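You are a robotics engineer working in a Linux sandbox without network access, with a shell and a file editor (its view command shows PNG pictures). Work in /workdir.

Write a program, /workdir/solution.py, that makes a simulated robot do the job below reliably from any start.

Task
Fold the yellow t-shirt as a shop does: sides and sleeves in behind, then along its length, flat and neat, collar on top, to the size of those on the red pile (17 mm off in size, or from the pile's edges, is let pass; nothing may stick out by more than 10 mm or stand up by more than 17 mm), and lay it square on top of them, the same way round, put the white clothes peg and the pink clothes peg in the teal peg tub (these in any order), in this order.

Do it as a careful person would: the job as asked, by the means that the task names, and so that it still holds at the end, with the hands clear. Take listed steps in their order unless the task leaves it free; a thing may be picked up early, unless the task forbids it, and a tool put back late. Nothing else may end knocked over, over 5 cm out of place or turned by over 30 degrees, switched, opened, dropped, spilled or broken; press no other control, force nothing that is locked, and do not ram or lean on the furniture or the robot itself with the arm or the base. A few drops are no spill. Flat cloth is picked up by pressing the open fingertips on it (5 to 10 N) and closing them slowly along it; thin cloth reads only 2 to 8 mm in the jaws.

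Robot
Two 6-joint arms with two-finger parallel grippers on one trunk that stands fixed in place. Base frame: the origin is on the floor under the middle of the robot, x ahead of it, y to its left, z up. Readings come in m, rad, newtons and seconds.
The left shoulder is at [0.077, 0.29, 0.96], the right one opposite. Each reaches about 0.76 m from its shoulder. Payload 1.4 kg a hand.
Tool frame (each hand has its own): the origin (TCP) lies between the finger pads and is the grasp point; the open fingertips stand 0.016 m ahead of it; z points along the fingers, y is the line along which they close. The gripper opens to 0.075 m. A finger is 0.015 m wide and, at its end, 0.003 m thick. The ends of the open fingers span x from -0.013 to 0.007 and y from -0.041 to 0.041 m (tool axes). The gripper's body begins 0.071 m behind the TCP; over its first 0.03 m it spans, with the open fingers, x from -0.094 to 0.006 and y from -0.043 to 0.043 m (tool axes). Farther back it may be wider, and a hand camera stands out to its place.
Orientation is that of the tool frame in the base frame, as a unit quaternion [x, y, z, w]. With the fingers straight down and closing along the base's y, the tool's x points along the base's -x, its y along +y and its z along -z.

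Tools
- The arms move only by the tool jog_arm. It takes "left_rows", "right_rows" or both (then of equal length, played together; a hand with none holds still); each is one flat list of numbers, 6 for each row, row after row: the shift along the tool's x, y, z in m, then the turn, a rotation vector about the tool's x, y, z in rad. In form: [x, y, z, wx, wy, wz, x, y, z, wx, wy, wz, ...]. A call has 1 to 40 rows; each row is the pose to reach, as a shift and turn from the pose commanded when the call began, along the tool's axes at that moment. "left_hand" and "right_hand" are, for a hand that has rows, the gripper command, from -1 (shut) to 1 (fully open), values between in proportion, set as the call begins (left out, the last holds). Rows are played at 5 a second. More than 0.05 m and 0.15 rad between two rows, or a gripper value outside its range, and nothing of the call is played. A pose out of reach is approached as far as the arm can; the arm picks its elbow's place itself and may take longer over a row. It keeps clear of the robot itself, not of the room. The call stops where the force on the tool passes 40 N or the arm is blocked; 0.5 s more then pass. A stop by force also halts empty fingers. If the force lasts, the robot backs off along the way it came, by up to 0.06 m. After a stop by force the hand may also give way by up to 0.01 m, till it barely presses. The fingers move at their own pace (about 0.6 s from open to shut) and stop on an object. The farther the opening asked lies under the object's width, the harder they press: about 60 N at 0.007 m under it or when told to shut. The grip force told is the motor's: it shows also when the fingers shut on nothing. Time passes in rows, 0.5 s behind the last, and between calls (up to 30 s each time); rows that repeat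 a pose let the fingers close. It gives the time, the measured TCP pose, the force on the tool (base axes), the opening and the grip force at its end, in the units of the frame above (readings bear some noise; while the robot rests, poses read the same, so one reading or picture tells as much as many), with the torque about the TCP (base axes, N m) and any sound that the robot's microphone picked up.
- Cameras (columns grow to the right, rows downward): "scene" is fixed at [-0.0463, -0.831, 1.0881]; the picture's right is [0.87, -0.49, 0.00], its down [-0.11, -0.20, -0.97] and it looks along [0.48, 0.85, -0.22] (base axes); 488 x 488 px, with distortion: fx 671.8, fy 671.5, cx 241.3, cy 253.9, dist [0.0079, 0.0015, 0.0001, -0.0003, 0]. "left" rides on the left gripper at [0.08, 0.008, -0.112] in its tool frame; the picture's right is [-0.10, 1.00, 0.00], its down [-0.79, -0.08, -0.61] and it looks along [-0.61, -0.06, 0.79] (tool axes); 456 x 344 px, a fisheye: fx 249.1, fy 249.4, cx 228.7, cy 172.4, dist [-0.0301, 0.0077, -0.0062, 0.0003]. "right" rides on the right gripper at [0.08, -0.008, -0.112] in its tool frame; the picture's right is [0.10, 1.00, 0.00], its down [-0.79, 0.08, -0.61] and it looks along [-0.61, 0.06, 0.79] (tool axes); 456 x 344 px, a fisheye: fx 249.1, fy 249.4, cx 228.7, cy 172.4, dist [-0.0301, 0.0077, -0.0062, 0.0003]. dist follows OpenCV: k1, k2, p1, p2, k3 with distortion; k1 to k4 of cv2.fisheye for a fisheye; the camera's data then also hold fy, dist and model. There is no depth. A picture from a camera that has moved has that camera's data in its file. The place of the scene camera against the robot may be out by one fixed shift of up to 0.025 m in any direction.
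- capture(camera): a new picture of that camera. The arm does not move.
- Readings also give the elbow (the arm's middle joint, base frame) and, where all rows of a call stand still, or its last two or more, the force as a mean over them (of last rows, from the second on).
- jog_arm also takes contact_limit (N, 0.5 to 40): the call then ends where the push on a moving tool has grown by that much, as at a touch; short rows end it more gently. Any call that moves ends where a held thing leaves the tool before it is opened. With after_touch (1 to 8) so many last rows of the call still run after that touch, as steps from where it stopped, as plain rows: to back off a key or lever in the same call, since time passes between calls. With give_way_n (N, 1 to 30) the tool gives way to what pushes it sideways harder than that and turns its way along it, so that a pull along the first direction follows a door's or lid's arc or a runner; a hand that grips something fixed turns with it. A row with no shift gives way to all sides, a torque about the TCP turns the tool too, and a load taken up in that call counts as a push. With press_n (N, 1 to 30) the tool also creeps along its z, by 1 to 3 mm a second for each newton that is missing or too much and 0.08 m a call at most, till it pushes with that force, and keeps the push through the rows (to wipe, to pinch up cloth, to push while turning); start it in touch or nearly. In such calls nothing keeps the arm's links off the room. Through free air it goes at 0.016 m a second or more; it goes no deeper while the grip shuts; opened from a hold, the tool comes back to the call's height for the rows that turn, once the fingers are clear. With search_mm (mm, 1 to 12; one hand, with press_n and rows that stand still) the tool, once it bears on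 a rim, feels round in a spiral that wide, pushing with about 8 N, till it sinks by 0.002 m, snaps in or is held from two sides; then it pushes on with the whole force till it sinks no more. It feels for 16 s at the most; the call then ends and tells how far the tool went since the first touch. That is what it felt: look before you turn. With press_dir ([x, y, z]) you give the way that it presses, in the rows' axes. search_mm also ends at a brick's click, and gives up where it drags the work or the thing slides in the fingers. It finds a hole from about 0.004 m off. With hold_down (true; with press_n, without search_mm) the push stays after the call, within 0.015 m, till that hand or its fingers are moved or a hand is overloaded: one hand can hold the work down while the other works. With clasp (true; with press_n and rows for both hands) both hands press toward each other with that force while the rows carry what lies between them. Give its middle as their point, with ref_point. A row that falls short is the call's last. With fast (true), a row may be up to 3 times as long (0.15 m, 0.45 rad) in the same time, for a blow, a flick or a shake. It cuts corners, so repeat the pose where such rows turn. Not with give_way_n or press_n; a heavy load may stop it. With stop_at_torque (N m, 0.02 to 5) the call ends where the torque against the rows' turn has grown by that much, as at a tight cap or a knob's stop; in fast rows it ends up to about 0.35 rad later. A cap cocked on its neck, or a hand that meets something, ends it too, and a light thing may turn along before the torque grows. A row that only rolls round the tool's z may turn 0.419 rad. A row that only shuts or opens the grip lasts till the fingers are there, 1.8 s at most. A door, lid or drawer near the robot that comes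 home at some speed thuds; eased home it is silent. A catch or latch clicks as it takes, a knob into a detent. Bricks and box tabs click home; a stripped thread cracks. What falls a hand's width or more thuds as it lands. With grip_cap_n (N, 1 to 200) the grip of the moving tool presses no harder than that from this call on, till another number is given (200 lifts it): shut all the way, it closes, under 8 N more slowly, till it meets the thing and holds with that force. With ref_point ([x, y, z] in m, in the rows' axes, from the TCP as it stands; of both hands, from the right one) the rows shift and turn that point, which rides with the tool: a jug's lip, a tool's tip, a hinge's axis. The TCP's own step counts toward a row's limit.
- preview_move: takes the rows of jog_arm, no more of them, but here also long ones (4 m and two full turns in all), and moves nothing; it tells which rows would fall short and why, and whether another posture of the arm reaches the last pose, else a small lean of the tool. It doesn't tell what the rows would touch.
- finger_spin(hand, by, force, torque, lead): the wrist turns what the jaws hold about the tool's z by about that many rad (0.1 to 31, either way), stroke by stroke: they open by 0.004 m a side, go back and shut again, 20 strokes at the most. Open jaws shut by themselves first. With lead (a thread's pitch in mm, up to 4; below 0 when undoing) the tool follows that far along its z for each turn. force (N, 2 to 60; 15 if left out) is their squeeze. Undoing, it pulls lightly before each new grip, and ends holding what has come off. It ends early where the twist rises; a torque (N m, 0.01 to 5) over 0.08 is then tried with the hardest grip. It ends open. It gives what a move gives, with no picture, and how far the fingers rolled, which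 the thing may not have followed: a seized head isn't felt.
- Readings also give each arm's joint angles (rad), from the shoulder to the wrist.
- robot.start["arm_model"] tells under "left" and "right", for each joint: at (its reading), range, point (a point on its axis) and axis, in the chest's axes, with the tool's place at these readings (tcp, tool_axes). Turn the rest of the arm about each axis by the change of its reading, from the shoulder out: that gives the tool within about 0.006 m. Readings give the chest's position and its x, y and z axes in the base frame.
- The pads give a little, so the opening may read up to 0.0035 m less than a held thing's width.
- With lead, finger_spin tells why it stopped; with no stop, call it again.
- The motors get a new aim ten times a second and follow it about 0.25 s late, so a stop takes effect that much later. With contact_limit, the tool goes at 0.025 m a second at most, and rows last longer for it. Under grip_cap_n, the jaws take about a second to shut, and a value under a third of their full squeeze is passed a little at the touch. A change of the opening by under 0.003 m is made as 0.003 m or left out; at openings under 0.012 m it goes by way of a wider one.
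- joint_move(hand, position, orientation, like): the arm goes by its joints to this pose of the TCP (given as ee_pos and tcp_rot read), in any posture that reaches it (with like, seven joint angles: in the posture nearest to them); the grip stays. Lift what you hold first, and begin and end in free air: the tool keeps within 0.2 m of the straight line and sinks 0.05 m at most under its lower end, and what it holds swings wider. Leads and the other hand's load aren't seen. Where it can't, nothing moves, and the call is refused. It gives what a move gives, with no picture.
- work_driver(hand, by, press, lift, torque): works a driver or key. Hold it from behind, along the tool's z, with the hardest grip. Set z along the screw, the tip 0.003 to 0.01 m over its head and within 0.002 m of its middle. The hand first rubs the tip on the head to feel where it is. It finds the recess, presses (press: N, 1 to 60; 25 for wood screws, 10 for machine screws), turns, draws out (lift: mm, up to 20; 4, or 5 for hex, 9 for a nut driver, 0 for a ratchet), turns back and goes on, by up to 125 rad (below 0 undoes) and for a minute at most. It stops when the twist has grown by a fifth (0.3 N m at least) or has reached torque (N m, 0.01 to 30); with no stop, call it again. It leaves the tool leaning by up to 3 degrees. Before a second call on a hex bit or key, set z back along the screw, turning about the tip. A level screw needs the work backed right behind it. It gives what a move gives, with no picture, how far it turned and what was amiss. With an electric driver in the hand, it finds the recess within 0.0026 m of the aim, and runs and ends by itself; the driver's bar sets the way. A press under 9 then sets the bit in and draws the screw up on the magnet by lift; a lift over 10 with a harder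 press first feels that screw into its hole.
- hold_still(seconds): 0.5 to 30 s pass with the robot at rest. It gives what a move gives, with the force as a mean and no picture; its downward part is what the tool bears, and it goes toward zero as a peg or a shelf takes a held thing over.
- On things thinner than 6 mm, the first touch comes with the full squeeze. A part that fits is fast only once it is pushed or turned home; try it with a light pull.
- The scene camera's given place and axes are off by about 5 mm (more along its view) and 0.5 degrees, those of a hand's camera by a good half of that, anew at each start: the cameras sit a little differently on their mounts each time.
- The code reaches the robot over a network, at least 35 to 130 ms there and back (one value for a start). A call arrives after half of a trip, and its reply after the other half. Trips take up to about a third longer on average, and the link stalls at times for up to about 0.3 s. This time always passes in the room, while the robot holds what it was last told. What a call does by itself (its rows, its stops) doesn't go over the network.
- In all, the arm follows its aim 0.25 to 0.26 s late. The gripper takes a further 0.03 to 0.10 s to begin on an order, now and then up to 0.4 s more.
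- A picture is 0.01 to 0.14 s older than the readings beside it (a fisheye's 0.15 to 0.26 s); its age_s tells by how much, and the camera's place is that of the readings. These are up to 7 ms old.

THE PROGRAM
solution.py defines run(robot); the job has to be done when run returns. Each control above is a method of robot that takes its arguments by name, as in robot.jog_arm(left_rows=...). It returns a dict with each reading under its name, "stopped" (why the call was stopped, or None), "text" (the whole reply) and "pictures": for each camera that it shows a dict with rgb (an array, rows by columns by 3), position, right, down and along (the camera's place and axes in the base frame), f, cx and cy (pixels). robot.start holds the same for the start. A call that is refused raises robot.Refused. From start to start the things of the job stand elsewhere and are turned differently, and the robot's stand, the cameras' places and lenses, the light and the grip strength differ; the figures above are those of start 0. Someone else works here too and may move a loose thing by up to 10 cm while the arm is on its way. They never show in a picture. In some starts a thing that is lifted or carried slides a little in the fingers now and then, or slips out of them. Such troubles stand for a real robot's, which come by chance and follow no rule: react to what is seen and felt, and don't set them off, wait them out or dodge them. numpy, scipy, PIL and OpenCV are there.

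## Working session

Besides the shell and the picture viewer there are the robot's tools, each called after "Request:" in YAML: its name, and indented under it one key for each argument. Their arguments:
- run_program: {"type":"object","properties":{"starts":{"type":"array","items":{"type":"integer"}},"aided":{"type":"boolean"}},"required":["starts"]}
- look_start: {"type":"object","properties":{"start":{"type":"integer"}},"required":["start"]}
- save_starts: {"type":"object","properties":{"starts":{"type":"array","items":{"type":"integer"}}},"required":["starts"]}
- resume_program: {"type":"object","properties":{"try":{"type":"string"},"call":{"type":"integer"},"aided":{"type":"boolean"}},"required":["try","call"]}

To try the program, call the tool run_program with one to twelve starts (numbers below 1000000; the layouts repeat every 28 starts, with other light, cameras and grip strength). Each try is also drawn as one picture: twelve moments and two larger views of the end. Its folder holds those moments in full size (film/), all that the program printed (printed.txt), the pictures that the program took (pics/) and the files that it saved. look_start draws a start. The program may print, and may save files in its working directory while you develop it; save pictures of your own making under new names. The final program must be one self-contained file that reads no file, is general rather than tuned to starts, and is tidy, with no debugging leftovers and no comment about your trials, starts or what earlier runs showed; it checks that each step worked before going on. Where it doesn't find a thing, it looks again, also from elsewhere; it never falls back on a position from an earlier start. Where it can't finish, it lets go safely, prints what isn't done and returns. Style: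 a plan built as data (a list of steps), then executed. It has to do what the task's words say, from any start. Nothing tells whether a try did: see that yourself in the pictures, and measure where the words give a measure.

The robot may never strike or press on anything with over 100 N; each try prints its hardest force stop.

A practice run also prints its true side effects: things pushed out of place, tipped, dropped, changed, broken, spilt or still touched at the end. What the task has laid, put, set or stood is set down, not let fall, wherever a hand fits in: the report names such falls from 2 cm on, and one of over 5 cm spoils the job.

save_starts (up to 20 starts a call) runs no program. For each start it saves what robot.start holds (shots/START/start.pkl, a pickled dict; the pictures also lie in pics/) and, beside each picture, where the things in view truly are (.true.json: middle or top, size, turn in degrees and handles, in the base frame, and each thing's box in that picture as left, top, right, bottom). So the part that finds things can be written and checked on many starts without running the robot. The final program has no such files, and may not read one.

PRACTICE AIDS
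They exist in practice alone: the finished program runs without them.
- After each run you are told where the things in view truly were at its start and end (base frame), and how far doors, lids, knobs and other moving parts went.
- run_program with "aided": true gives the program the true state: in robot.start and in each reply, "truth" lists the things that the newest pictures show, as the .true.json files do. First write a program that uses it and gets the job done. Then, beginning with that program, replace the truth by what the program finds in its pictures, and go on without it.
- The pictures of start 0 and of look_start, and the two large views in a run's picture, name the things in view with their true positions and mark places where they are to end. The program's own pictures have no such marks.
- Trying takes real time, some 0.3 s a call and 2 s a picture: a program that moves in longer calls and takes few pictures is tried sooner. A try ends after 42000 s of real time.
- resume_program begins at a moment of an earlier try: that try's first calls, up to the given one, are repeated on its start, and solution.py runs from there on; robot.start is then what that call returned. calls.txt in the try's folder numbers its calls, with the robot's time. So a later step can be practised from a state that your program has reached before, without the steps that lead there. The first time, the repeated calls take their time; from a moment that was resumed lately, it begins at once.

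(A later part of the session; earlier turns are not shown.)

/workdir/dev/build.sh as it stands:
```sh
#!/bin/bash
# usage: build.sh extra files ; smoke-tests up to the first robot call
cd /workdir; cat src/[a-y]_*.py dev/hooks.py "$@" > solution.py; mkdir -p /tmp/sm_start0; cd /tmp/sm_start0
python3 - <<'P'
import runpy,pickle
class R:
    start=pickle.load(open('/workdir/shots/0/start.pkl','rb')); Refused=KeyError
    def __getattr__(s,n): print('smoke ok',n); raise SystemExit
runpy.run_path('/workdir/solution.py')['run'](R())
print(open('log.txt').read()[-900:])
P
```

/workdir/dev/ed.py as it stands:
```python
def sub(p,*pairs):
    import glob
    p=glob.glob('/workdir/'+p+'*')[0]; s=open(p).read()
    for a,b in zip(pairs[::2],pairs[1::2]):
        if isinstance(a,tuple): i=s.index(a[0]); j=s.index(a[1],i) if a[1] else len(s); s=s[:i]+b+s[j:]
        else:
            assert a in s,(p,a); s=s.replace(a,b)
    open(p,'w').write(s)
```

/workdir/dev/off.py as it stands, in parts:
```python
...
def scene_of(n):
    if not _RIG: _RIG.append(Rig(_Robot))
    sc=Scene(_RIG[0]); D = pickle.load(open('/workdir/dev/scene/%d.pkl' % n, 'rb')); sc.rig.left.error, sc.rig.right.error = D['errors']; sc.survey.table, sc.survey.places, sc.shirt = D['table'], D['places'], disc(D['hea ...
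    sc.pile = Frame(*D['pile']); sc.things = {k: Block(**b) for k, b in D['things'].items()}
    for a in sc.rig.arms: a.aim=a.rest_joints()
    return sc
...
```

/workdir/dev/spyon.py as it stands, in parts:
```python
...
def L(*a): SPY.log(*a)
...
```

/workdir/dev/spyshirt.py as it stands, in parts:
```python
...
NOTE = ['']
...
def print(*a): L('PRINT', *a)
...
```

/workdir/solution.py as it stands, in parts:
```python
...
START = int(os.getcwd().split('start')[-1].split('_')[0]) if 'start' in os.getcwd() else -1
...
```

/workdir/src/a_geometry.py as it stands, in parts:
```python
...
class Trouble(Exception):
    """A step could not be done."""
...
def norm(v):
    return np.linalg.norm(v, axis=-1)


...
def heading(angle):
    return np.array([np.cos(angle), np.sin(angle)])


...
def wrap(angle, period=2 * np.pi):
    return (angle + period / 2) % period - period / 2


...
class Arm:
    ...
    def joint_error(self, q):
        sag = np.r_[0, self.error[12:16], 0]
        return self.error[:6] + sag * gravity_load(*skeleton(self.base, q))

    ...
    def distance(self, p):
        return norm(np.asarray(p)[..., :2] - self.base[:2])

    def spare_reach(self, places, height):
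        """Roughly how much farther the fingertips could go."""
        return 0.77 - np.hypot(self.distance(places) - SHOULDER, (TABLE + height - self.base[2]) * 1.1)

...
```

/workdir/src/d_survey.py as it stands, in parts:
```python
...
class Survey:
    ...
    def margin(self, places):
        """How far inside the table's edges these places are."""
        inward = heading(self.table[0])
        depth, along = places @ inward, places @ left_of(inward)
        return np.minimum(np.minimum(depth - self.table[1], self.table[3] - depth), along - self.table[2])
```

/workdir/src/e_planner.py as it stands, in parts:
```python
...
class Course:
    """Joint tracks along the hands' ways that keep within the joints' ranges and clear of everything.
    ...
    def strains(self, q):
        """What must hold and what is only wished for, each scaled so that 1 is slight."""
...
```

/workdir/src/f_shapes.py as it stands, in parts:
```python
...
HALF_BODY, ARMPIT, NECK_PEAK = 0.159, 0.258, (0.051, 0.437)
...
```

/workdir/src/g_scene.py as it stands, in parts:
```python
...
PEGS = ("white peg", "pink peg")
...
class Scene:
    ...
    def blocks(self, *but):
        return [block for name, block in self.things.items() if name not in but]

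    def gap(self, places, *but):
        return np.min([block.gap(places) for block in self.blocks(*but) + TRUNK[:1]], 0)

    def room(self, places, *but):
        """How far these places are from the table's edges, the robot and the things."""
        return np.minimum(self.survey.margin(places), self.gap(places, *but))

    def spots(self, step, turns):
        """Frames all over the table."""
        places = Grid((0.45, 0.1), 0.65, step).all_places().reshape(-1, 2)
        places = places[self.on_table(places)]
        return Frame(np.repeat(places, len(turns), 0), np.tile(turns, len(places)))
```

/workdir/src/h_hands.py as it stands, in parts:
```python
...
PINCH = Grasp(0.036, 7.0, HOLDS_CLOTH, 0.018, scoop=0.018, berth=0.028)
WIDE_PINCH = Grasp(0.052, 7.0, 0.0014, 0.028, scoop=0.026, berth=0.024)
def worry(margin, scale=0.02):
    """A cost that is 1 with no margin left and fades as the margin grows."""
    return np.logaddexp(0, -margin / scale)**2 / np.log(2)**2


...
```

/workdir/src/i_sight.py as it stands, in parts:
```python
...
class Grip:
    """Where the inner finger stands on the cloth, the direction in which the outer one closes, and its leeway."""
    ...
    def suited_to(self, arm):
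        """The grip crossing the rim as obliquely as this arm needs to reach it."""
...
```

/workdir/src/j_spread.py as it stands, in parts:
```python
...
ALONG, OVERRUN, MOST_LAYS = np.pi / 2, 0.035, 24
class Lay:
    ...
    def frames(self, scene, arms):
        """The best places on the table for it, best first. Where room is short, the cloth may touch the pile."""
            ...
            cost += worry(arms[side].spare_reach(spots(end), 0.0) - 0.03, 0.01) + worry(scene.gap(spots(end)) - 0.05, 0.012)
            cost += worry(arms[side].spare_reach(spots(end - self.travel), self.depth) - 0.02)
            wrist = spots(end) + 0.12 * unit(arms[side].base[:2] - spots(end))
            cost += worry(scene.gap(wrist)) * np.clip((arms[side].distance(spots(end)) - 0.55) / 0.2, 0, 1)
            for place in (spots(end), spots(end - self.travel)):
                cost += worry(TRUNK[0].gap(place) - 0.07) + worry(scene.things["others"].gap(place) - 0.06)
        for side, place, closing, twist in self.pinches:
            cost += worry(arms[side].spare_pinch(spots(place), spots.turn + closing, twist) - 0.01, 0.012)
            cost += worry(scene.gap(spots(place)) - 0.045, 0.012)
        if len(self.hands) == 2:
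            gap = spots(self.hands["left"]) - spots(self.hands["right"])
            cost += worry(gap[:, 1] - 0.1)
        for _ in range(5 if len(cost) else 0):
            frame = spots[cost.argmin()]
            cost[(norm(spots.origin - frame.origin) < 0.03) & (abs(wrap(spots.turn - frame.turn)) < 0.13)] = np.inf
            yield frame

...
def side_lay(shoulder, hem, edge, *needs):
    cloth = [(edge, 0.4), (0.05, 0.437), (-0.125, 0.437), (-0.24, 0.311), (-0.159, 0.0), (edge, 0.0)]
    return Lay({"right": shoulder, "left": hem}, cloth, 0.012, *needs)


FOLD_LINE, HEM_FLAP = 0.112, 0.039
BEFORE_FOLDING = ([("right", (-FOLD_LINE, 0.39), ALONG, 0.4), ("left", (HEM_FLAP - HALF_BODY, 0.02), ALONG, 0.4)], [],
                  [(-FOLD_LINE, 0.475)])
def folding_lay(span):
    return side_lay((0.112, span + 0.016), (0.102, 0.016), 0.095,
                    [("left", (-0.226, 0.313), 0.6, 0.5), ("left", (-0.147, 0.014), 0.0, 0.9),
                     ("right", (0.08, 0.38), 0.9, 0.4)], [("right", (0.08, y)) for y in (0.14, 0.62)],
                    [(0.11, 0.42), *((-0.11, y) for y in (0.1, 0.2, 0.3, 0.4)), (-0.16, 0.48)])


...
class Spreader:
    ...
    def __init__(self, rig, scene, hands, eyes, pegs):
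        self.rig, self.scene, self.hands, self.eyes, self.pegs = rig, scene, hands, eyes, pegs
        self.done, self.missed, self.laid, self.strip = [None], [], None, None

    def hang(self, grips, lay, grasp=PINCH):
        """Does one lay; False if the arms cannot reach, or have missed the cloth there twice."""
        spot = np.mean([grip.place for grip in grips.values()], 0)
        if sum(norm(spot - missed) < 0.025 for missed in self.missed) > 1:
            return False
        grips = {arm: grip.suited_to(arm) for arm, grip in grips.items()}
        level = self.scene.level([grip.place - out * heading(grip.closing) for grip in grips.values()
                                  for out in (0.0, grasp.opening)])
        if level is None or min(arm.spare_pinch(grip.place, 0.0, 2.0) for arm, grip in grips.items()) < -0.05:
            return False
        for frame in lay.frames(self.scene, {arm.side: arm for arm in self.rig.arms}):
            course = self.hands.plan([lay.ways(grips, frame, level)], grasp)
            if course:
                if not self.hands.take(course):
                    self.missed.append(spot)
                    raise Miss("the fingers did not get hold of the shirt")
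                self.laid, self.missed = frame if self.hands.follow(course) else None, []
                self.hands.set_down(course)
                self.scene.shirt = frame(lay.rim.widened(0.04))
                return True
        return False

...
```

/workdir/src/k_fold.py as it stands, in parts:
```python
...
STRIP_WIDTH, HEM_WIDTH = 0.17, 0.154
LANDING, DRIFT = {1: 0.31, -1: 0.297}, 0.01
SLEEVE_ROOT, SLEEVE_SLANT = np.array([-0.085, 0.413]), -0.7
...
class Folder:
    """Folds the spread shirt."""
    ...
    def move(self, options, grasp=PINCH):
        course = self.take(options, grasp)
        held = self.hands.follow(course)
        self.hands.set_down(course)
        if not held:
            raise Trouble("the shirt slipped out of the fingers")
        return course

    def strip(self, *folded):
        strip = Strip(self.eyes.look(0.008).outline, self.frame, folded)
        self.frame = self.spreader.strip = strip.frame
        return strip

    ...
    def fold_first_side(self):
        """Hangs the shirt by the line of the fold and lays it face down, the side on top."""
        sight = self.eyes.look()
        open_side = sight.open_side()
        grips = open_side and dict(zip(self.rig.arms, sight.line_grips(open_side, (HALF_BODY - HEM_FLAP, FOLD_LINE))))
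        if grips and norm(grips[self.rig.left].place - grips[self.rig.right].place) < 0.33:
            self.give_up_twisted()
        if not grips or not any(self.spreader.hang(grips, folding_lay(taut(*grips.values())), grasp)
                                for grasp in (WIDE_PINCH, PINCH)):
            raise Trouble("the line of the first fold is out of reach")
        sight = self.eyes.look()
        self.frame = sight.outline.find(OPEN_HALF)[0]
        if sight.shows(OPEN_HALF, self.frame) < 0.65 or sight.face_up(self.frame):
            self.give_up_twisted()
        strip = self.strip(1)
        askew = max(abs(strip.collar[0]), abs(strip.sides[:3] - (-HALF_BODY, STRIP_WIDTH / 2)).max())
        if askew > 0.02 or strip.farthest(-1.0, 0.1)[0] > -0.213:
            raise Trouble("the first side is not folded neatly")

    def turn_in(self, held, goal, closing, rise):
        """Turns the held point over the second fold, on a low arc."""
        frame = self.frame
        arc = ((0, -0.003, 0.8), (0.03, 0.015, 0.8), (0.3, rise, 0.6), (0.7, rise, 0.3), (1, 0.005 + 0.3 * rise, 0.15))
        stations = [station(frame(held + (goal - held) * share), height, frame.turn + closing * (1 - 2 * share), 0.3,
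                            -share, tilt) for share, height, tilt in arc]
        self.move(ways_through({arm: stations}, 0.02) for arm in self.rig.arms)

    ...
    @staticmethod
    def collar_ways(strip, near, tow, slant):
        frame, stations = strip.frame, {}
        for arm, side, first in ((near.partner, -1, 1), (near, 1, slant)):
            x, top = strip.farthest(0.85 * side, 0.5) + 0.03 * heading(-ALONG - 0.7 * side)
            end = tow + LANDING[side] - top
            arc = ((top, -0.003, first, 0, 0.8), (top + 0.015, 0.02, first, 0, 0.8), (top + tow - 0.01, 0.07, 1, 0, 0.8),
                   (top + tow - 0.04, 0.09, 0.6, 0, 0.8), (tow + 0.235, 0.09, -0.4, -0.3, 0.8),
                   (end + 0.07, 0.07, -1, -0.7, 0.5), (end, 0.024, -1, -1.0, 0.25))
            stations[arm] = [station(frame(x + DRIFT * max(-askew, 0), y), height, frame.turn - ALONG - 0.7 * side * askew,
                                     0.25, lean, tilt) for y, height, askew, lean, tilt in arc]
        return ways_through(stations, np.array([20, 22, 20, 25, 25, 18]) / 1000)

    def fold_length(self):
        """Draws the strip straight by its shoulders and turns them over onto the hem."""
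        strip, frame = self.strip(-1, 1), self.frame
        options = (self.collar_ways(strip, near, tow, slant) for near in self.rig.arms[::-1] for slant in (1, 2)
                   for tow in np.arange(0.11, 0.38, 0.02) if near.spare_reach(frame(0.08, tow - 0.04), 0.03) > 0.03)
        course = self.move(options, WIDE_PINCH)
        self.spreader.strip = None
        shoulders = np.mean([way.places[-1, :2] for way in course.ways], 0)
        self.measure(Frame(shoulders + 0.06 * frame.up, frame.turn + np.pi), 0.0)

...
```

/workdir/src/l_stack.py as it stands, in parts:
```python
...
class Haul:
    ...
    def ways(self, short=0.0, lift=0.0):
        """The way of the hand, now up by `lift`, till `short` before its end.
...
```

View /workdir/pics/tmp.png

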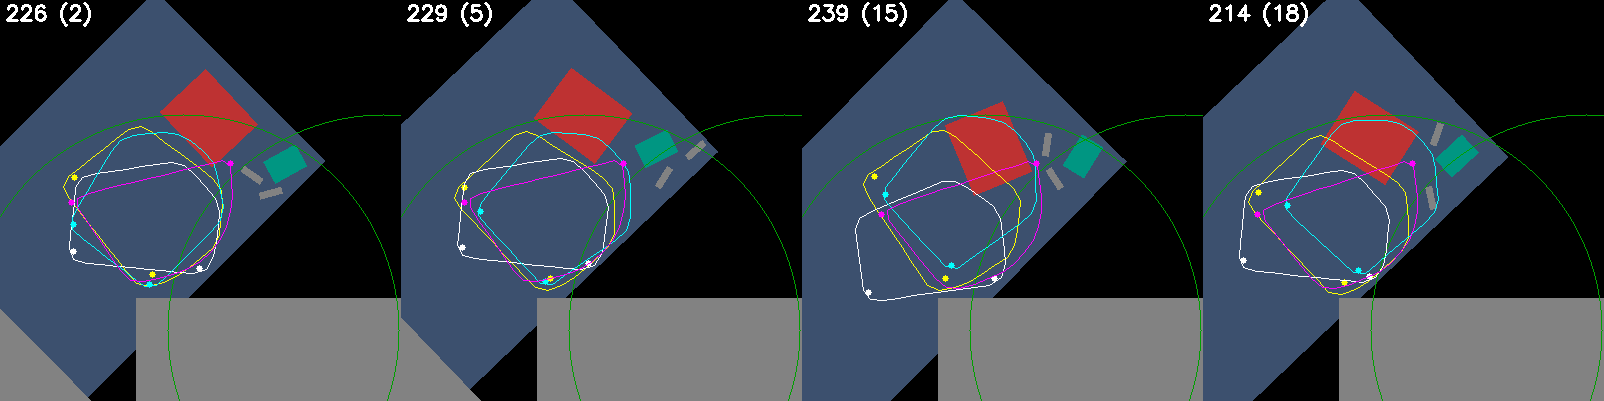

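```bash
cd /workdir && cat > /tmp/scan.py <<'E'
exec(open('/workdir/dev/off.py').read())
n=int(sys.argv[1]); sc=scene_of(n); rig=sc.rig; A={a.side:a for a in rig.arms}; l,r=rig.arms
lay=side_lay((.125,.39),(.13,.016),.145,*BEFORE_FOLDING); fl=folding_lay(.38); ff=next(fl.frames(sc,A)); pile=sc.things['pile']
def test(f):
    g0={r:Grip(np.array([.3,.3]),.7,.4),l:Grip(np.array([.46,.62]),3.9,.8)}
    c0=Course(lay.ways(g0,f,0),sc.blocks(),PINCH); f0=abs(c0.strains(np.hstack([np.array([q+a.joint_error(q) for q in t]) for a,t in c0.tracks.items()]))[0][25:]).max()
    G={l:Grip(f(HEM_FLAP-HALF_BODY,.033),f.turn+ALONG,.3),r:Grip(f(-FOLD_LINE,.405-.027),f.turn-ALONG,.3)}; G={a:g.suited_to(a) for a,g in G.items()}
    c=Course(fl.ways(G,ff,0),sc.blocks(),WIDE_PINCH)
    print(f.origin.round(3),round(f.turn,2),'lay %.1f fold %.1f'%(f0,c.fault),'hemgap %.3f'%pile.gap(G[l].place),'overlap %.3f'%pile.gap(f(lay.cloth)).min(),'margin %.3f'%sc.survey.margin(f(lay.cloth)).min(),'dist %.3f %.3f'%(r.distance(G[r].place),l.distance(G[l].place)),'swivel %.2f'%wrap(G[r].closing-f.turn+ALONG))
for f in lay.frames(sc,A): test(f)
print()
for t in (2.35,2.45,2.55,2.7,2.85,3.0):
  for D in (.64,.665):
    S=sc.spots(.006,[t]); ok=(r.distance(S(-FOLD_LINE,.378))<D)&(np.min([sc.room(S(p),'pile') for p in lay.cloth[:6]],0)>.02); S=S[ok]
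    test(S[np.min([pile.gap(S(p)) for p in lay.cloth],0).argmax()])
E
python3 /tmp/scan.py 214 > /tmp/a & python3 /tmp/scan.py 239 > /tmp/b; wait; cat /tmp/a; echo; cat /tmp/b
```

```text
[0.55  0.625] 2.32 lay 20.1 fold 1.5 hemgap 0.020 overlap -0.027 margin 0.015 dist 0.646 0.588 swivel -0.60
[0.575 0.6  ] 2.32 lay 5.2 fold 4.2 hemgap -0.000 overlap -0.062 margin 0.016 dist 0.638 0.603 swivel -0.45
[0.525 0.65 ] 2.48 lay 7.8 fold 2.1 hemgap 0.056 overlap -0.035 margin 0.014 dist 0.654 0.595 swivel -0.90
[0.538 0.662] 2.32 lay 33.4 fold 1.5 hemgap 0.059 overlap 0.003 margin 0.032 dist 0.675 0.592 swivel -0.60
[0.55  0.625] 2.48 lay 0.7 fold 2.1 hemgap 0.028 overlap -0.062 margin 0.014 dist 0.645 0.608 swivel -0.90

[0.738 0.454] 2.35 lay 0.6 fold 35.2 hemgap 0.049 overlap 0.009 margin 0.021 dist 0.631 0.744 swivel 0.60
[0.738 0.454] 2.35 lay 0.6 fold 35.2 hemgap 0.049 overlap 0.009 margin 0.021 dist 0.631 0.744 swivel 0.60
[0.696 0.484] 2.45 lay 0.2 fold 30.6 hemgap 0.002 overlap 0.008 margin 0.023 dist 0.634 0.716 swivel 0.60
[0.708 0.472] 2.45 lay 0.4 fold 32.4 hemgap 0.019 overlap 0.011 margin 0.023 dist 0.635 0.726 swivel 0.60

[0.588 0.562] 2.16 lay 4.2 fold 1.7 hemgap 0.038 overlap -0.058 margin 0.050 dist 0.623 0.585 swivel 0.00
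[0.562 0.6  ] 2.32 lay 1.4 fold 1.5 hemgap 0.083 overlap -0.053 margin 0.070 dist 0.634 0.591 swivel -0.30
[0.575 0.538] 2.56 lay 0.1 fold 1.6 hemgap 0.026 overlap -0.057 margin 0.038 dist 0.609 0.614 swivel 0.30
[0.538 0.538] 2.64 lay 0.1 fold 1.7 hemgap 0.044 overlap -0.072 margin 0.016 dist 0.599 0.587 swivel 0.15
[0.512 0.562] 2.8 lay 0.2 fold 1.6 hemgap 0.086 overlap -0.068 margin 0.026 dist 0.634 0.587 swivel 0.30

[0.672 0.448] 2.35 lay 0.1 fold 9.9 hemgap 0.024 overlap -0.005 margin 0.042 dist 0.583 0.678 swivel -0.15
[0.672 0.448] 2.35 lay 0.1 fold 9.9 hemgap 0.024 overlap -0.005 margin 0.042 dist 0.583 0.678 swivel -0.15
[0.66  0.436] 2.45 lay 0.1 fold 9.8 hemgap 0.021 overlap -0.001 margin 0.024 dist 0.581 0.676 swivel 0.00
[0.66  0.436] 2.45 lay 0.1 fold 9.8 hemgap 0.021 overlap -0.001 margin 0.024 dist 0.581 0.676 swivel 0.00
[0.636 0.46 ] 2.55 lay 0.2 fold 6.4 hemgap 0.018 overlap -0.004 margin 0.025 dist 0.598 0.662 swivel 0.00
[0.636 0.46 ] 2.55 lay 0.2 fold 6.4 hemgap 0.018 overlap -0.004 margin 0.025 dist 0.598 0.662 swivel 0.00
[0.594 0.508] 2.7 lay 0.1 fold 5.7 hemgap 0.014 overlap -0.019 margin 0.040 dist 0.629 0.641 swivel 0.30
[0.594 0.508] 2.7 lay 0.1 fold 5.7 hemgap 0.014 overlap -0.019 margin 0.040 dist 0.629 0.641 swivel 0.30Traceback (most recent call last):
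  File "/tmp/scan.py", line 15, in <module>
    test(S[np.min([pile.gap(S(p)) for p in lay.cloth],0).argmax()])
           ~~~~~~~~~~~~~~~~~~~~~~~~~~~~~~~~~~~~~~~~~~~~~~~~~~~~^^
ValueError: attempt to get argmax of an empty sequence
Traceback (most recent call last):
  File "/tmp/scan.py", line 15, in <module>
    test(S[np.min([pile.gap(S(p)) for p in lay.cloth],0).argmax()])
           ~~~~~~~~~~~~~~~~~~~~~~~~~~~~~~~~~~~~~~~~~~~~~~~~~~~~^^
ValueError: attempt to get argmax of an empty sequence
```

```bash
cd /workdir && python3 - <<'E'
exec(open('dev/ed.py').read())
sub('src/j',"cost += worry(scene.gap(spots(place)) - 0.045, 0.012)\n        if","cost += worry(scene.gap(spots(place)) - 0.045, 0.012) + worry(pile.gap(spots(place)) - 0.02, 0.004)\n        if",
"self.done, self.missed, self.laid, self.strip = [None], [], None, None","self.done, self.missed, self.shunned, self.laid, self.strip = [None], [], [], None, None",
"""        for frame in lay.frames(self.scene, {arm.side: arm for arm in self.rig.arms}):
""","""        frames = lay.frames(self.scene, {arm.side: arm for arm in self.rig.arms})
        for frame in sorted(frames, key=lambda spot: sum(norm(spot.origin - other.origin) < 0.02 for other in self.shunned if other)):
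""")
sub('src/k',"""            raise Trouble("the line of the first""","""            self.spreader.shunned.append(self.spreader.laid)
            raise Trouble("the line of the first""")
E
bash dev/build.sh dev/spyon.py dev/spyshirt.py | head -1; (timeout 100 python3 dev/dry.py 239 1 >/dev/null &) ; timeout 100 python3 dev/dry.py 214 1; grep -v "truth\|follow True\|pinch True\|open from" /tmp/dry_start214/log.txt | head -70 | tail -56| cut -c1-170; grep "packet\|haul\|PRINT" /tmp/dry_start239/log.txt | cut -c1-170
```

```text
smoke ok joint_move
[9|0|c0]   pose [0.594, 0.575] 2.48  [0.99, 0.99, 0.43, 0.5]
[9|0|c0]  try side [0.271, 0.354] [0.463, 0.642]
[10|0|c0]   lay [0.55, 0.625] 2.32
[11|0|c0]   course rl 48 2530 21.6 r:gap5@47=22 r:py@47=14 r:gap1@47=11
[11|0|c0]   lay [0.525, 0.65] 2.48
[11|0|c0]   course rl 47 530 13.1 r:gap3@46=8 r:gap1@46=4 r:elbow@11=4
[11|0|c0]   lay [0.575, 0.6] 2.32
[12|0|c0]   course rl 48 358 4.8 r:gap3@47=5 r:elbow@11=4 r:gap1@11=4
[12|0|c0] look 4 side 0.135 [0.429, 0.445] h10
[12|0|c0] STEP fold in the first side
[13|0|c0] PRINT fold in the first side: the line of the first fold is out of reach
[13|0|c0] STEP spread the shirt
[13|0|c0]   pose [0.578, 0.598] 2.32 up [0.96, 0.5, 0.94, 0.92]
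[13|0|c0]  try side [0.222, 0.429] [0.471, 0.681]
[13|0|c0]  try side [0.384, 0.258] [0.655, 0.485]
[13|0|c0]  try side [0.223, 0.441] [0.471, 0.681]
[13|0|c0]  try side [0.42, 0.247] [0.655, 0.485]
[13|0|c0]  try side [0.231, 0.405] [0.471, 0.681]
[13|0|c0]  try side [0.36, 0.268] [0.655, 0.485]
[13|0|c0]  try hem [0.655, 0.485] [0.471, 0.681]
[13|0|c0]  try end [0.493, 0.238]
[16|0|c0]   lay [0.425, 0.175] 5.12
[16|0|c0]   course l 59 53 0.9 
[17|0|c0] look 5 end 0.062 [0.307, 0.448] h10
[17|0|c0]   pose [0.27, 0.213] 0.16  [0.52, 0.5, 0.0, 0.35]
[17|0|c0]  try ends [0.404, 0.219] [0.225, 0.606]
[20|0|c0]   lay [0.588, 0.188] 0.24
[20|0|c0]   course rl 42 78 1.1 
[21|0|c0] look 6 ends 0.105 [0.413, 0.379] h10
[21|0|c0]   pose [0.594, 0.575] 2.48 up [0.99, 0.99, 0.43, 0.5]
[21|0|c0]  try side [0.271, 0.354] [0.463, 0.642]
[23|0|c0]   lay [0.55, 0.625] 2.32
[23|0|c0]   course rl 48 2530 21.6 r:gap5@47=22 r:py@47=14 r:gap1@47=11
[23|0|c0]   lay [0.525, 0.65] 2.48
[24|0|c0]   course rl 47 530 13.1 r:gap3@46=8 r:gap1@46=4 r:elbow@11=4
[24|0|c0]   lay [0.55, 0.625] 2.48
[24|0|c0]   course rl 48 364 3.8 r:elbow@11=4 r:gap1@11=4 r:gap5@47=4
[25|0|c0] look 7 side 0.135 [0.43, 0.449] h10
[25|0|c0] STEP fold in the first side
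[27|0|c0]   lay [0.338, 0.738] 3.04
[28|0|c0]   course lr 43 242 2.1 
[28|0|c0] look 8 first_side 0.113 [0.355, 0.52] h10
[29|0|c0]   strip [[-172, -172, -172, -215, -251, -205], [86, 85, 85, 86, 86, 85]] 0.434 collar [-0.012, 0.421] hem [-0.169, 0.001] tip [-0.251, 0.308] [0.327, 0.737] 3.0
[29|0|c0] STEP fold in the second side
[29|0|c0]   strip [[-172, -172, -172, -216, -251, -205], [86, 85, 85, 85, 86, 85]] 0.434 collar [-0.012, 0.421] hem [-0.169, 0.002] tip [-0.251, 0.308] [0.327, 0.737] 3.0
[29|0|c0]   course l 24 22 1.1 
[29|0|c0] STEP fold in the second sleeve
[30|0|c0] look 9 second_sleeve 0.112 [0.355, 0.519] h10
[30|0|c0]   strip [[-171, -170, -170, -212, -248, -205], [85, 86, 86, 85, 86, 85]] 0.4339 collar [-0.012, 0.422] hem [-0.168, 0.002] tip [-0.248, 0.31] [0.326, 0.737] 3.0
[30|0|c0]   course l 30 49 1.1 
[30|0|c0] look 10 second_sleeve 0.078 [0.312, 0.527] h10
[30|0|c0]   strip [[-94, -94, -94, -94, -94, -94], [94, 94, 94, 93, 93, 94]] 0.433 collar [-0.003, 0.421] hem [-0.091, 0.004] tip [-0.093, 0.39] [0.333, 0.736] 3.0396
[30|0|c0] STEP fold it along its length
[31|0|c0]   strip [[-94, -94, -94, -94, -93, -94], [94, 94, 94, 93, 94, 94]] 0.4332 collar [-0.003, 0.421] hem [-0.091, 0.003] tip [-0.093, 0.391] [0.333, 0.736] 3.0396
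[31|0|c0]   course rl 43 515396 275.6 r:py@42=276 r:px@42=74 r:pz@42=53
[32|0|c0]   course rl 44 429982 257.1 r:py@43=257 r:px@43=70 r:pz@43=50
[21|0|c1]   packet [0.189, 0.232] [0.269, 0.308] 6.4225
[22|0|c1]   packet [0.189, 0.232] [0.269, 0.308] 6.42
[24|0|c1]   haul l -0.35 cost 20.0 from [-66, -257] 1.31 tw [0.0, -0.6, -0.18] expect [956] 0.003 end [75, -82] 0.003
[24|0|c1]   haul l -0.4 cost 18.8 from [-66, -257] 1.31 tw [0.0, -0.6, -0.17] expect [961] 0.326 end [75, -82] 0.003
[25|0|c1]   haul l -0.4 cost 0.8 from [73, 0] 0.33 tw [-0.13, -0.07, -0.01] expect [84] 0.066 end [75, -82] 0.005
[26|0|c1]   haul l -0.4 cost 0.7 from [78, -68] 0.07 tw [0.01, 0.01, 0.01] expect [15] 0.007 end [75, -82] 0.007
[26|0|c2]   packet [0.187, 0.224] [0.604, 0.292] 5.1114
[26|0|c2] PRINT Done.
```

```bash
cd /workdir && grep -v "truth\|follow True\|pinch True\|open from" /tmp/dry_start214/log.txt | sed -n '71,100p' | cut -c1-140; grep "PRINT" /tmp/dry_start214/log.txt | cut -c1-100
```

```text
[33|0|c0]   course rl 44 343238 238.6 r:py@43=239 r:px@43=66 r:pz@43=47
[34|0|c0]   course rl 45 278063 220.2 r:py@44=220 r:px@44=61 r:pz@44=44
[34|0|c0]   course rl 46 221487 201.8 r:py@45=202 r:px@45=57 r:pz@45=42
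[35|0|c0]   course rl 47 172530 183.5 r:py@46=183 r:px@46=52 r:pz@46=39
[36|0|c0]   course rl 48 131093 165.2 r:py@47=165 r:px@47=47 r:pz@47=36
[37|0|c0]   course rl 49 96690 147.1 r:py@48=147 r:px@48=42 r:pz@48=32
[37|0|c0]   course rl 50 68692 129.1 r:py@49=129 r:px@49=37 r:pz@49=29
[38|0|c0]   course rl 51 46680 111.0 r:py@50=111 r:px@50=33 r:pz@50=26
[39|0|c0]   course rl 52 30081 93.3 r:py@51=93 r:px@51=28 r:pz@51=23
[40|0|c0]   course rl 52 17947 75.4 r:py@51=75 r:px@51=22 r:pz@51=20
[41|0|c0]   course rl 53 9956 58.0 r:py@52=58 r:px@52=18 r:pz@52=15
[41|0|c0]   course rl 54 5320 40.9 r:py@53=41 l:gap2@11=15 l:level@11=14
[42|0|c0]   course rl 43 508987 275.6 r:py@42=276 r:px@42=74 r:pz@42=53
[42|0|c0]   course rl 44 425601 257.2 r:py@43=257 r:px@43=70 r:pz@43=50
[43|0|c0]   course rl 45 350556 238.7 r:py@44=239 r:px@44=66 r:pz@44=47
[44|0|c0]   course rl 46 284057 220.2 r:py@45=220 r:px@45=61 r:pz@45=44
[45|0|c0]   course rl 46 219964 201.8 r:py@45=202 r:px@45=56 r:pz@45=42
[46|0|c0]   course rl 47 171539 183.5 r:py@46=183 r:px@46=52 r:pz@46=39
[46|0|c0]   course rl 48 130394 165.2 r:py@47=165 r:px@47=47 r:pz@47=36
[47|0|c0]   course rl 49 96213 147.1 r:py@48=147 r:px@48=42 r:pz@48=32
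[48|0|c0]   course rl 50 68357 128.9 r:py@49=129 r:px@49=37 r:pz@49=30
[49|0|c0]   course rl 51 46284 111.0 r:py@50=111 r:px@50=33 r:pz@50=26
[50|0|c0]   course rl 52 29629 93.2 r:py@51=93 r:px@51=28 r:pz@51=23
[50|0|c0]   course rl 53 17842 75.5 r:py@52=76 r:px@52=22 r:pz@52=20
[51|0|c0]   course rl 53 9767 58.2 r:py@52=58 r:px@52=17 l:level@11=17
[51|0|c0]   course rl 54 4751 40.9 r:py@53=41 l:level@11=17 l:gap2@11=16
[51|0|c0] PRINT fold it along its length: the shirt is out of reach
[51|0|c0] STEP spread the shirt
[52|0|c0]   pose [0.269, 0.745] 3.04  [0.43, 0.0, 0.47, 0.47]
[52|0|c0]  try side [0.356, 0.339] [0.404, 0.709]
[13|0|c0] PRINT fold in the first side: the line of the first fold is out of reach
[51|0|c0] PRINT fold it along its length: the shirt is out of reach
[85|0|c0] PRINT fold it along its length: the shirt is out of reach
```

```bash
cd /workdir && cat > /tmp/scan2.py <<'E'
exec(open('/workdir/dev/off.py').read())
n=int(sys.argv[1]); sc=scene_of(n); rig=sc.rig; A={a.side:a for a in rig.arms}; l,r=rig.arms; [sc.things.pop(p,0) for p in PEGS]
fl=folding_lay(.38); pile=sc.things['pile']
class S:
    def farthest(s,*o): P=np.array([(.09,.412),(-.09,.412)]); return P[(P@o).argmax()]
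fo=Folder(rig,sc,None,None,None); fo.move=lambda opts: setattr(fo,'f',Course(next(opts),sc.blocks(),PINCH).fault)
def test(f):
    g0={r:Grip(np.array([.36,.24]),.9,.4),l:Grip(np.array([.58,.55]),4.,.8)}
    c0=Course(fl.ways(g0,f,0),sc.blocks(),PINCH); f0=abs(c0.strains(np.hstack([np.array([q+a.joint_error(q) for q in t]) for a,t in c0.tracks.items()]))[0][25:]).max()
    s=S(); s.frame=fo.frame=f; tows=[t for t in np.arange(.11,.38,.02) if r.spare_reach(f(.08,t-.04),.03)>.03]
    F=[round(Course(Folder.collar_ways(s,r,tows[0],k),sc.blocks(),WIDE_PINCH).fault,1).item() for k in (1,2)] if tows else None
    tip=np.array([-.226,.313]); fo.turn_in(tip+(.027,0),SLEEVE_ROOT+norm(tip-SLEEVE_ROOT)*heading(SLEEVE_SLANT)-(.027,0),.6,.07)
    print(f.origin.round(3),round(f.turn,2),'lay %.1f sleeve %.1f'%(f0,fo.f),'len',tows[:1] and round(tows[0],2),F,'tipgap %.3f'%pile.gap(f(tip)),'overlap %.3f'%pile.gap(f(fl.cloth)).min(),'margin %.3f'%sc.survey.margin(f(fl.cloth)).min(),'dist %.3f'%r.distance(f(.08,.38)), tows and 'foldcorner %.3f towgap %.3f'%(sc.survey.margin(f(.09,tows[0]+.22)),pile.gap(f([(-.09,y) for y in np.arange(.3,.6,.02)])).min()))
for f in fl.frames(sc,A): test(f)
print()
for t in (3.0,3.15,3.3,3.45,3.6,3.75):
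  for D in (.625,.65):
    Q=sc.spots(.006,[t]); ok=(r.distance(Q(.08,.38))<D)&(np.min([sc.room(Q(p),'pile') for p in fl.cloth[:6]],0)>.005); Q=Q[ok]
    if ok.any(): test(Q[pile.gap(Q(-.226,.313)).argmax()])
E
python3 /tmp/scan2.py 214 > /tmp/a & python3 /tmp/scan2.py 239 > /tmp/b; wait; cat /tmp/a; echo; head -5 /tmp/b
```

```text
[0.338 0.738] 3.04 lay 1.4 sleeve 1.1 len [] None tipgap 0.024 overlap 0.012 margin 0.012 dist 0.686 []
[0.562 0.6  ] 2.64 lay 0.1 sleeve 6.5 len 0.35 [18.1, 19.0] tipgap 0.013 overlap -0.077 margin 0.014 dist 0.655 foldcorner -0.125 towgap 0.009
[0.3   0.725] 3.2 lay 0.1 sleeve 1.0 len 0.37 [15.5, 9.2] tipgap 0.025 overlap 0.015 margin 0.011 dist 0.666 foldcorner -0.108 towgap 0.082
[0.275 0.75 ] 3.2 lay 1.3 sleeve 1.1 len [] None tipgap 0.059 overlap 0.049 margin 0.010 dist 0.684 []
[0.538 0.625] 2.56 lay 0.2 sleeve 1.7 len [] None tipgap 0.024 overlap -0.068 margin 0.008 dist 0.682 []

[0.624 0.514] 3.0 lay 0.2 sleeve 18.3 len 0.31 [7.9, 18.2] tipgap 0.141 overlap -0.024 margin 0.008 dist 0.623 foldcorner -0.041 towgap 0.012
[0.63 0.52] 3.0 lay 0.2 sleeve 20.3 len 0.31 [6.0, 20.1] tipgap 0.143 overlap -0.032 margin 0.008 dist 0.631 foldcorner -0.033 towgap 0.014
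[0.588 0.508] 3.15 lay 0.2 sleeve 22.1 len 0.29 [11.1, 25.9] tipgap 0.139 overlap -0.024 margin 0.005 dist 0.621 foldcorner -0.014 towgap 0.018
[0.588 0.508] 3.15 lay 0.2 sleeve 22.1 len 0.29 [11.1, 25.9] tipgap 0.139 overlap -0.024 margin 0.005 dist 0.621 foldcorner -0.014 towgap 0.018
[0.534 0.496] 3.3 lay 0.4 sleeve 18.3 len 0.25 [7.3, 5.0] tipgap 0.117 overlap -0.016 margin 0.007 dist 0.611 foldcorner 0.013 towgap 0.006
[0.534 0.496] 3.3 lay 0.4 sleeve 18.3 len 0.25 [7.3, 5.0] tipgap 0.117 overlap -0.016 margin 0.007 dist 0.611 foldcorner 0.013 towgap 0.006
[0.486 0.472] 3.45 lay 0.2 sleeve 16.7 len 0.19 [21.4, 3.5] tipgap 0.098 overlap -0.036 margin 0.006 dist 0.604 foldcorner 0.042 towgap 0.000
[0.486 0.472] 3.45 lay 0.2 sleeve 16.7 len 0.19 [21.4, 3.5] tipgap 0.098 overlap -0.036 margin 0.006 dist 0.604 foldcorner 0.042 towgap 0.000
[0.438 0.436] 3.6 lay 0.1 sleeve 13.6 len 0.11 [3.2, 3.3] tipgap 0.076 overlap -0.057 margin 0.006 dist 0.595 foldcorner 0.058 towgap -0.000
[0.156 0.694] 3.6 lay 0.2 sleeve 1.2 len 0.33 [30.8, 30.4] tipgap 0.111 overlap 0.058 margin 0.006 dist 0.647 foldcorner -0.034 towgap 0.043
[0.132 0.64 ] 3.75 lay 0.1 sleeve 1.1 len 0.27 [22.8, 34.0] tipgap 0.111 overlap 0.036 margin 0.007 dist 0.624 foldcorner -0.002 towgap 0.018
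[0.096 0.676] 3.75 lay 0.1 sleeve 1.6 len 0.31 [29.9, 28.3] tipgap 0.161 overlap 0.086 margin 0.006 dist 0.646 foldcorner -0.009 towgap 0.027

[0.238 0.675] 3.28 lay 0.1 sleeve 1.1 len 0.29 [21.2, 21.2] tipgap 0.041 overlap 0.007 margin 0.018 dist 0.607 foldcorner -0.044 towgap 0.088
[0.262 0.7  ] 3.2 lay 0.1 sleeve 1.1 len 0.33 [18.0, 12.5] tipgap 0.044 overlap 0.013 margin 0.034 dist 0.633 foldcorner -0.063 towgap 0.090
[0.3 0.7] 3.12 lay 0.1 sleeve 1.1 len 0.33 [17.5, 14.1] tipgap 0.022 overlap -0.006 margin 0.043 dist 0.640 foldcorner -0.063 towgap 0.082
[0.238 0.638] 3.36 lay 0.1 sleeve 1.0 len 0.25 [19.9, 19.7] tipgap 0.018 overlap -0.018 margin 0.014 dist 0.578 foldcorner -0.020 towgap 0.065
[0.2   0.638] 3.44 lay 0.1 sleeve 1.0 len 0.25 [20.5, 20.5] tipgap 0.047 overlap -0.004 margin 0.011 dist 0.578 foldcorner -0.018 towgap 0.073
```

```bash
cd /workdir; grep -n "fold_length" -A14 old/src045/k_fold.py | head -50 | cut -c1-150
```

```text
107:    def fold_length(self):
108-        """Draws the strip straight by its shoulders and turns them over onto the hem."""
109-        strip, frame = self.strip(-1, 1), self.frame
110-        options = (self.collar_ways(strip, near, near.partner, tow) for near in self.rig.arms[::-1]
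111-                   for tow in np.arange(0.11, 0.3, 0.02) if near.spare_reach(frame(0.08, tow - 0.04), 0.03) > 0.035)
112-        course = self.move(options, CORNER_PINCH)
113-        self.spreader.strip = None
114-        shoulders = np.mean([way.places[-1, :2] for way in course.ways], 0)
115-        self.measure(Frame(shoulders + 0.06 * frame.up, frame.turn + np.pi), 0.0)
116-
117-    def measure(self, expected, height):
118-        self.scene.shirt = disc(expected.origin, 0.19)
119-        self.packet = Packet(self.eyes.look(height + 0.015).outline, expected.turn)
120-        if abs(self.packet.size - FOLDED).max() > 0.025:
121-            raise Trouble("the folded shirt is not of the pile's size")
```

```bash
cd /workdir && python3 - <<'E'
exec(open('dev/ed.py').read())
sub('src/k',"{1: 0.31, -1: 0.297}","{1: 0.31, 0: 0.303, -1: 0.297}",
("    def collar_ways(strip","            end = tow"),'''    def collar_ways(strip, holds, tow):
        """Each hold names an arm, its shoulder (0 for the collar) and how slantwise it pinches there."""
        frame, stations = strip.frame, {}
        for arm, side, first in holds:
            x, top = (strip.farthest(0.85 * side, 0.5) if side else strip.collar - (0, 0.012)) + 0.03 * heading(-ALONG - 0.7 * side)
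''',
("        options = (self.collar_ways(strip, near","        course = self.move(options, WIDE"),'''        choices = [[(near.partner, -1, 1), (near, 1, slant)] for near in self.rig.arms[::-1] for slant in (1, 2)]
        options = (self.collar_ways(strip, holds, tow) for holds in choices + [[(self.rig.left, 0, 1)]]
                   for tow in np.arange(0.11, 0.38, 0.02)
                   if all(arm.spare_reach(frame(0.08 * side, tow - 0.04), 0.03) > 0.03 for arm, side, _ in holds))
''')
E
bash dev/build.sh dev/spyon.py dev/spyshirt.py | head -1; (timeout 100 python3 dev/dry.py 239 1 >/dev/null &) ; timeout 100 python3 dev/dry.py 214 1; for n in 214 239; do grep -v "truth\|follow True\|pinch True\|open from" /tmp/dry_start$n/log.txt | grep -m1 -A22 "STEP fold it along" | cut -c1-140; done
```

```text
smoke ok joint_move
[35|0|c2] PRINT Done.

[29|0|c0] STEP fold it along its length
[30|0|c0]   strip [[-94, -94, -94, -94, -93, -94], [94, 94, 94, 93, 94, 94]] 0.4332 collar [-0.003, 0.421] hem [-0.091, 0.003] tip [-0.093, 
[30|0|c0]   course l 41 57 0.8 
[30|0|c0] look 11 its_length 0.043 [0.315, 0.628] h10
[30|0|c1]   packet [0.189, 0.232] [0.315, 0.628] 6.1831
[30|0|c1]   bulge 1
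[30|0|c1] STEP lay it on the pile
[31|0|c1]   packet [0.189, 0.232] [0.316, 0.628] 6.1809
[31|0|c1]   bulge 1
[33|0|c1]   haul l -0.35 cost 5.2 from [-333, 34] 0.46 tw [-0.0, -0.29, -0.17] expect [562] 0.003 end [75, -82] 0.003
[33|0|c1]   course l 56 97 0.9 
[34|0|c1]   haul l -0.33 cost 5.2 from [-333, 34] 0.46 tw [0.0, -0.29, -0.17] expect [562] 0.305 end [75, -82] 0.003
[34|0|c1] look 12 the_pile 0.046 [0.672, 0.438] h10
[34|0|c1] False   seen [44, -43] area 0.047 cam [-58, 526] hand [68, 2]
[34|0|c1]   haul l -0.33 cost 0.5 from [68, 2] 0.3 tw [-0.19, -0.1, -0.0] expect [85] 0.055 end [75, -82] 0.001
[35|0|c1] look 13 the_pile 0.041 [0.645, 0.361] h10
[35|0|c1] False   seen [3, -8] area 0.042 cam [-76, 508] hand [77, -67]
[35|0|c1]   haul l -0.33 cost 0.4 from [77, -67] 0.05 tw [-0.01, -0.01, -0.01] expect [15] 0.004 end [76, -82] 0.004
[35|0|c1] STEP see that it lies neat on the pile
[35|0|c1] look 14 the_pile 0.04 [0.634, 0.345] h10
[35|0|c2]   packet [0.188, 0.224] [0.637, 0.349] 5.7194
[35|0|c2]   bulge 1
[35|0|c2]   RESULT [188, 224] [188, 225] [0, -2] 0.002 rclf [0, -4, 0, 0] b 1 h 35 -32 share 0.53
[18|0|c0] STEP fold it along its length
[18|0|c0]   strip [[-94, -94, -94, -94, -94, -93], [94, 94, 94, 94, 94, 94]] 0.4329 collar [-0.004, 0.42] hem [-0.093, 0.003] tip [-0.093, 0
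[19|0|c0]   course lr 51 1863 18.2 r:gap5@50=18 r:py@50=11 r:pz@50=8
[19|0|c0]   course lr 51 1087 11.1 r:gap5@50=11 r:gap1@50=6 r:py@50=6
[19|0|c0]   course lr 52 959 10.3 r:gap5@51=8 r:px@51=3 r:gap1@51=2
[20|0|c0]   course lr 53 655 5.8 r:gap5@52=3 l:gap3@11=2 arm5@13=1
[21|0|c0]   course lr 54 599 4.0 l:gap3@11=2 arm5@13=1 r:gap5@13=1
[21|0|c0] look 8 its_length 0.042 [0.27, 0.31] h10
[21|0|c1]   packet [0.189, 0.232] [0.269, 0.308] 6.4225
[21|0|c1]   bulge 0
[21|0|c1] STEP lay it on the pile
[22|0|c1]   packet [0.189, 0.232] [0.269, 0.308] 6.42
[22|0|c1]   bulge 1
[24|0|c1]   haul l -0.35 cost 20.0 from [-66, -257] 1.31 tw [0.0, -0.6, -0.18] expect [956] 0.003 end [75, -82] 0.003
[24|0|c1]   course l 82 124 1.5 
[25|0|c1]   haul l -0.4 cost 18.8 from [-66, -257] 1.31 tw [0.0, -0.6, -0.17] expect [961] 0.326 end [75, -82] 0.003
[25|0|c1] look 9 the_pile 0.044 [0.652, 0.355] h10
[25|0|c1] False   seen [52, -9] area 0.045 cam [-349, 135] hand [73, 0]
[25|0|c1]   haul l -0.4 cost 0.8 from [73, 0] 0.33 tw [-0.13, -0.07, -0.01] expect [84] 0.066 end [75, -82] 0.005
[26|0|c1] look 10 the_pile 0.041 [0.61, 0.297] h10
[26|0|c1] False   seen [3, -1] area 0.041 cam [-275, 84] hand [78, -68]
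[26|0|c1]   haul l -0.4 cost 0.7 from [78, -68] 0.07 tw [0.01, 0.01, 0.01] expect [15] 0.007 end [75, -82] 0.007
[26|0|c1] STEP see that it lies neat on the pile
```

```bash
cd /workdir && cat > dev/long.py <<'E'
WALL = 4500; NEVER = True
_move = Folder.move; COUNT = [0]
def move(s, options, *a):
    if NOTE[0] == 'its_length':
        COUNT[0] += 1
        if (COUNT[0] + (START in (282, 285, 295, 248))) % 2 == 0: options = (o for o in options if len(o) == 1); L('PRINT ONE hand')
    return _move(s, options, *a)
Folder.move = move
E
bash dev/build.sh dev/spyon.py dev/spyshirt.py dev/long.py | head -1; grep -n "^START" solution.py; rm -rf old/src055; cp -r src old/src055
```

```text
smoke ok joint_move
2202:START = int(os.getcwd().split('start')[-1].split('_')[0]) if 'start' in os.getcwd() else -1
```

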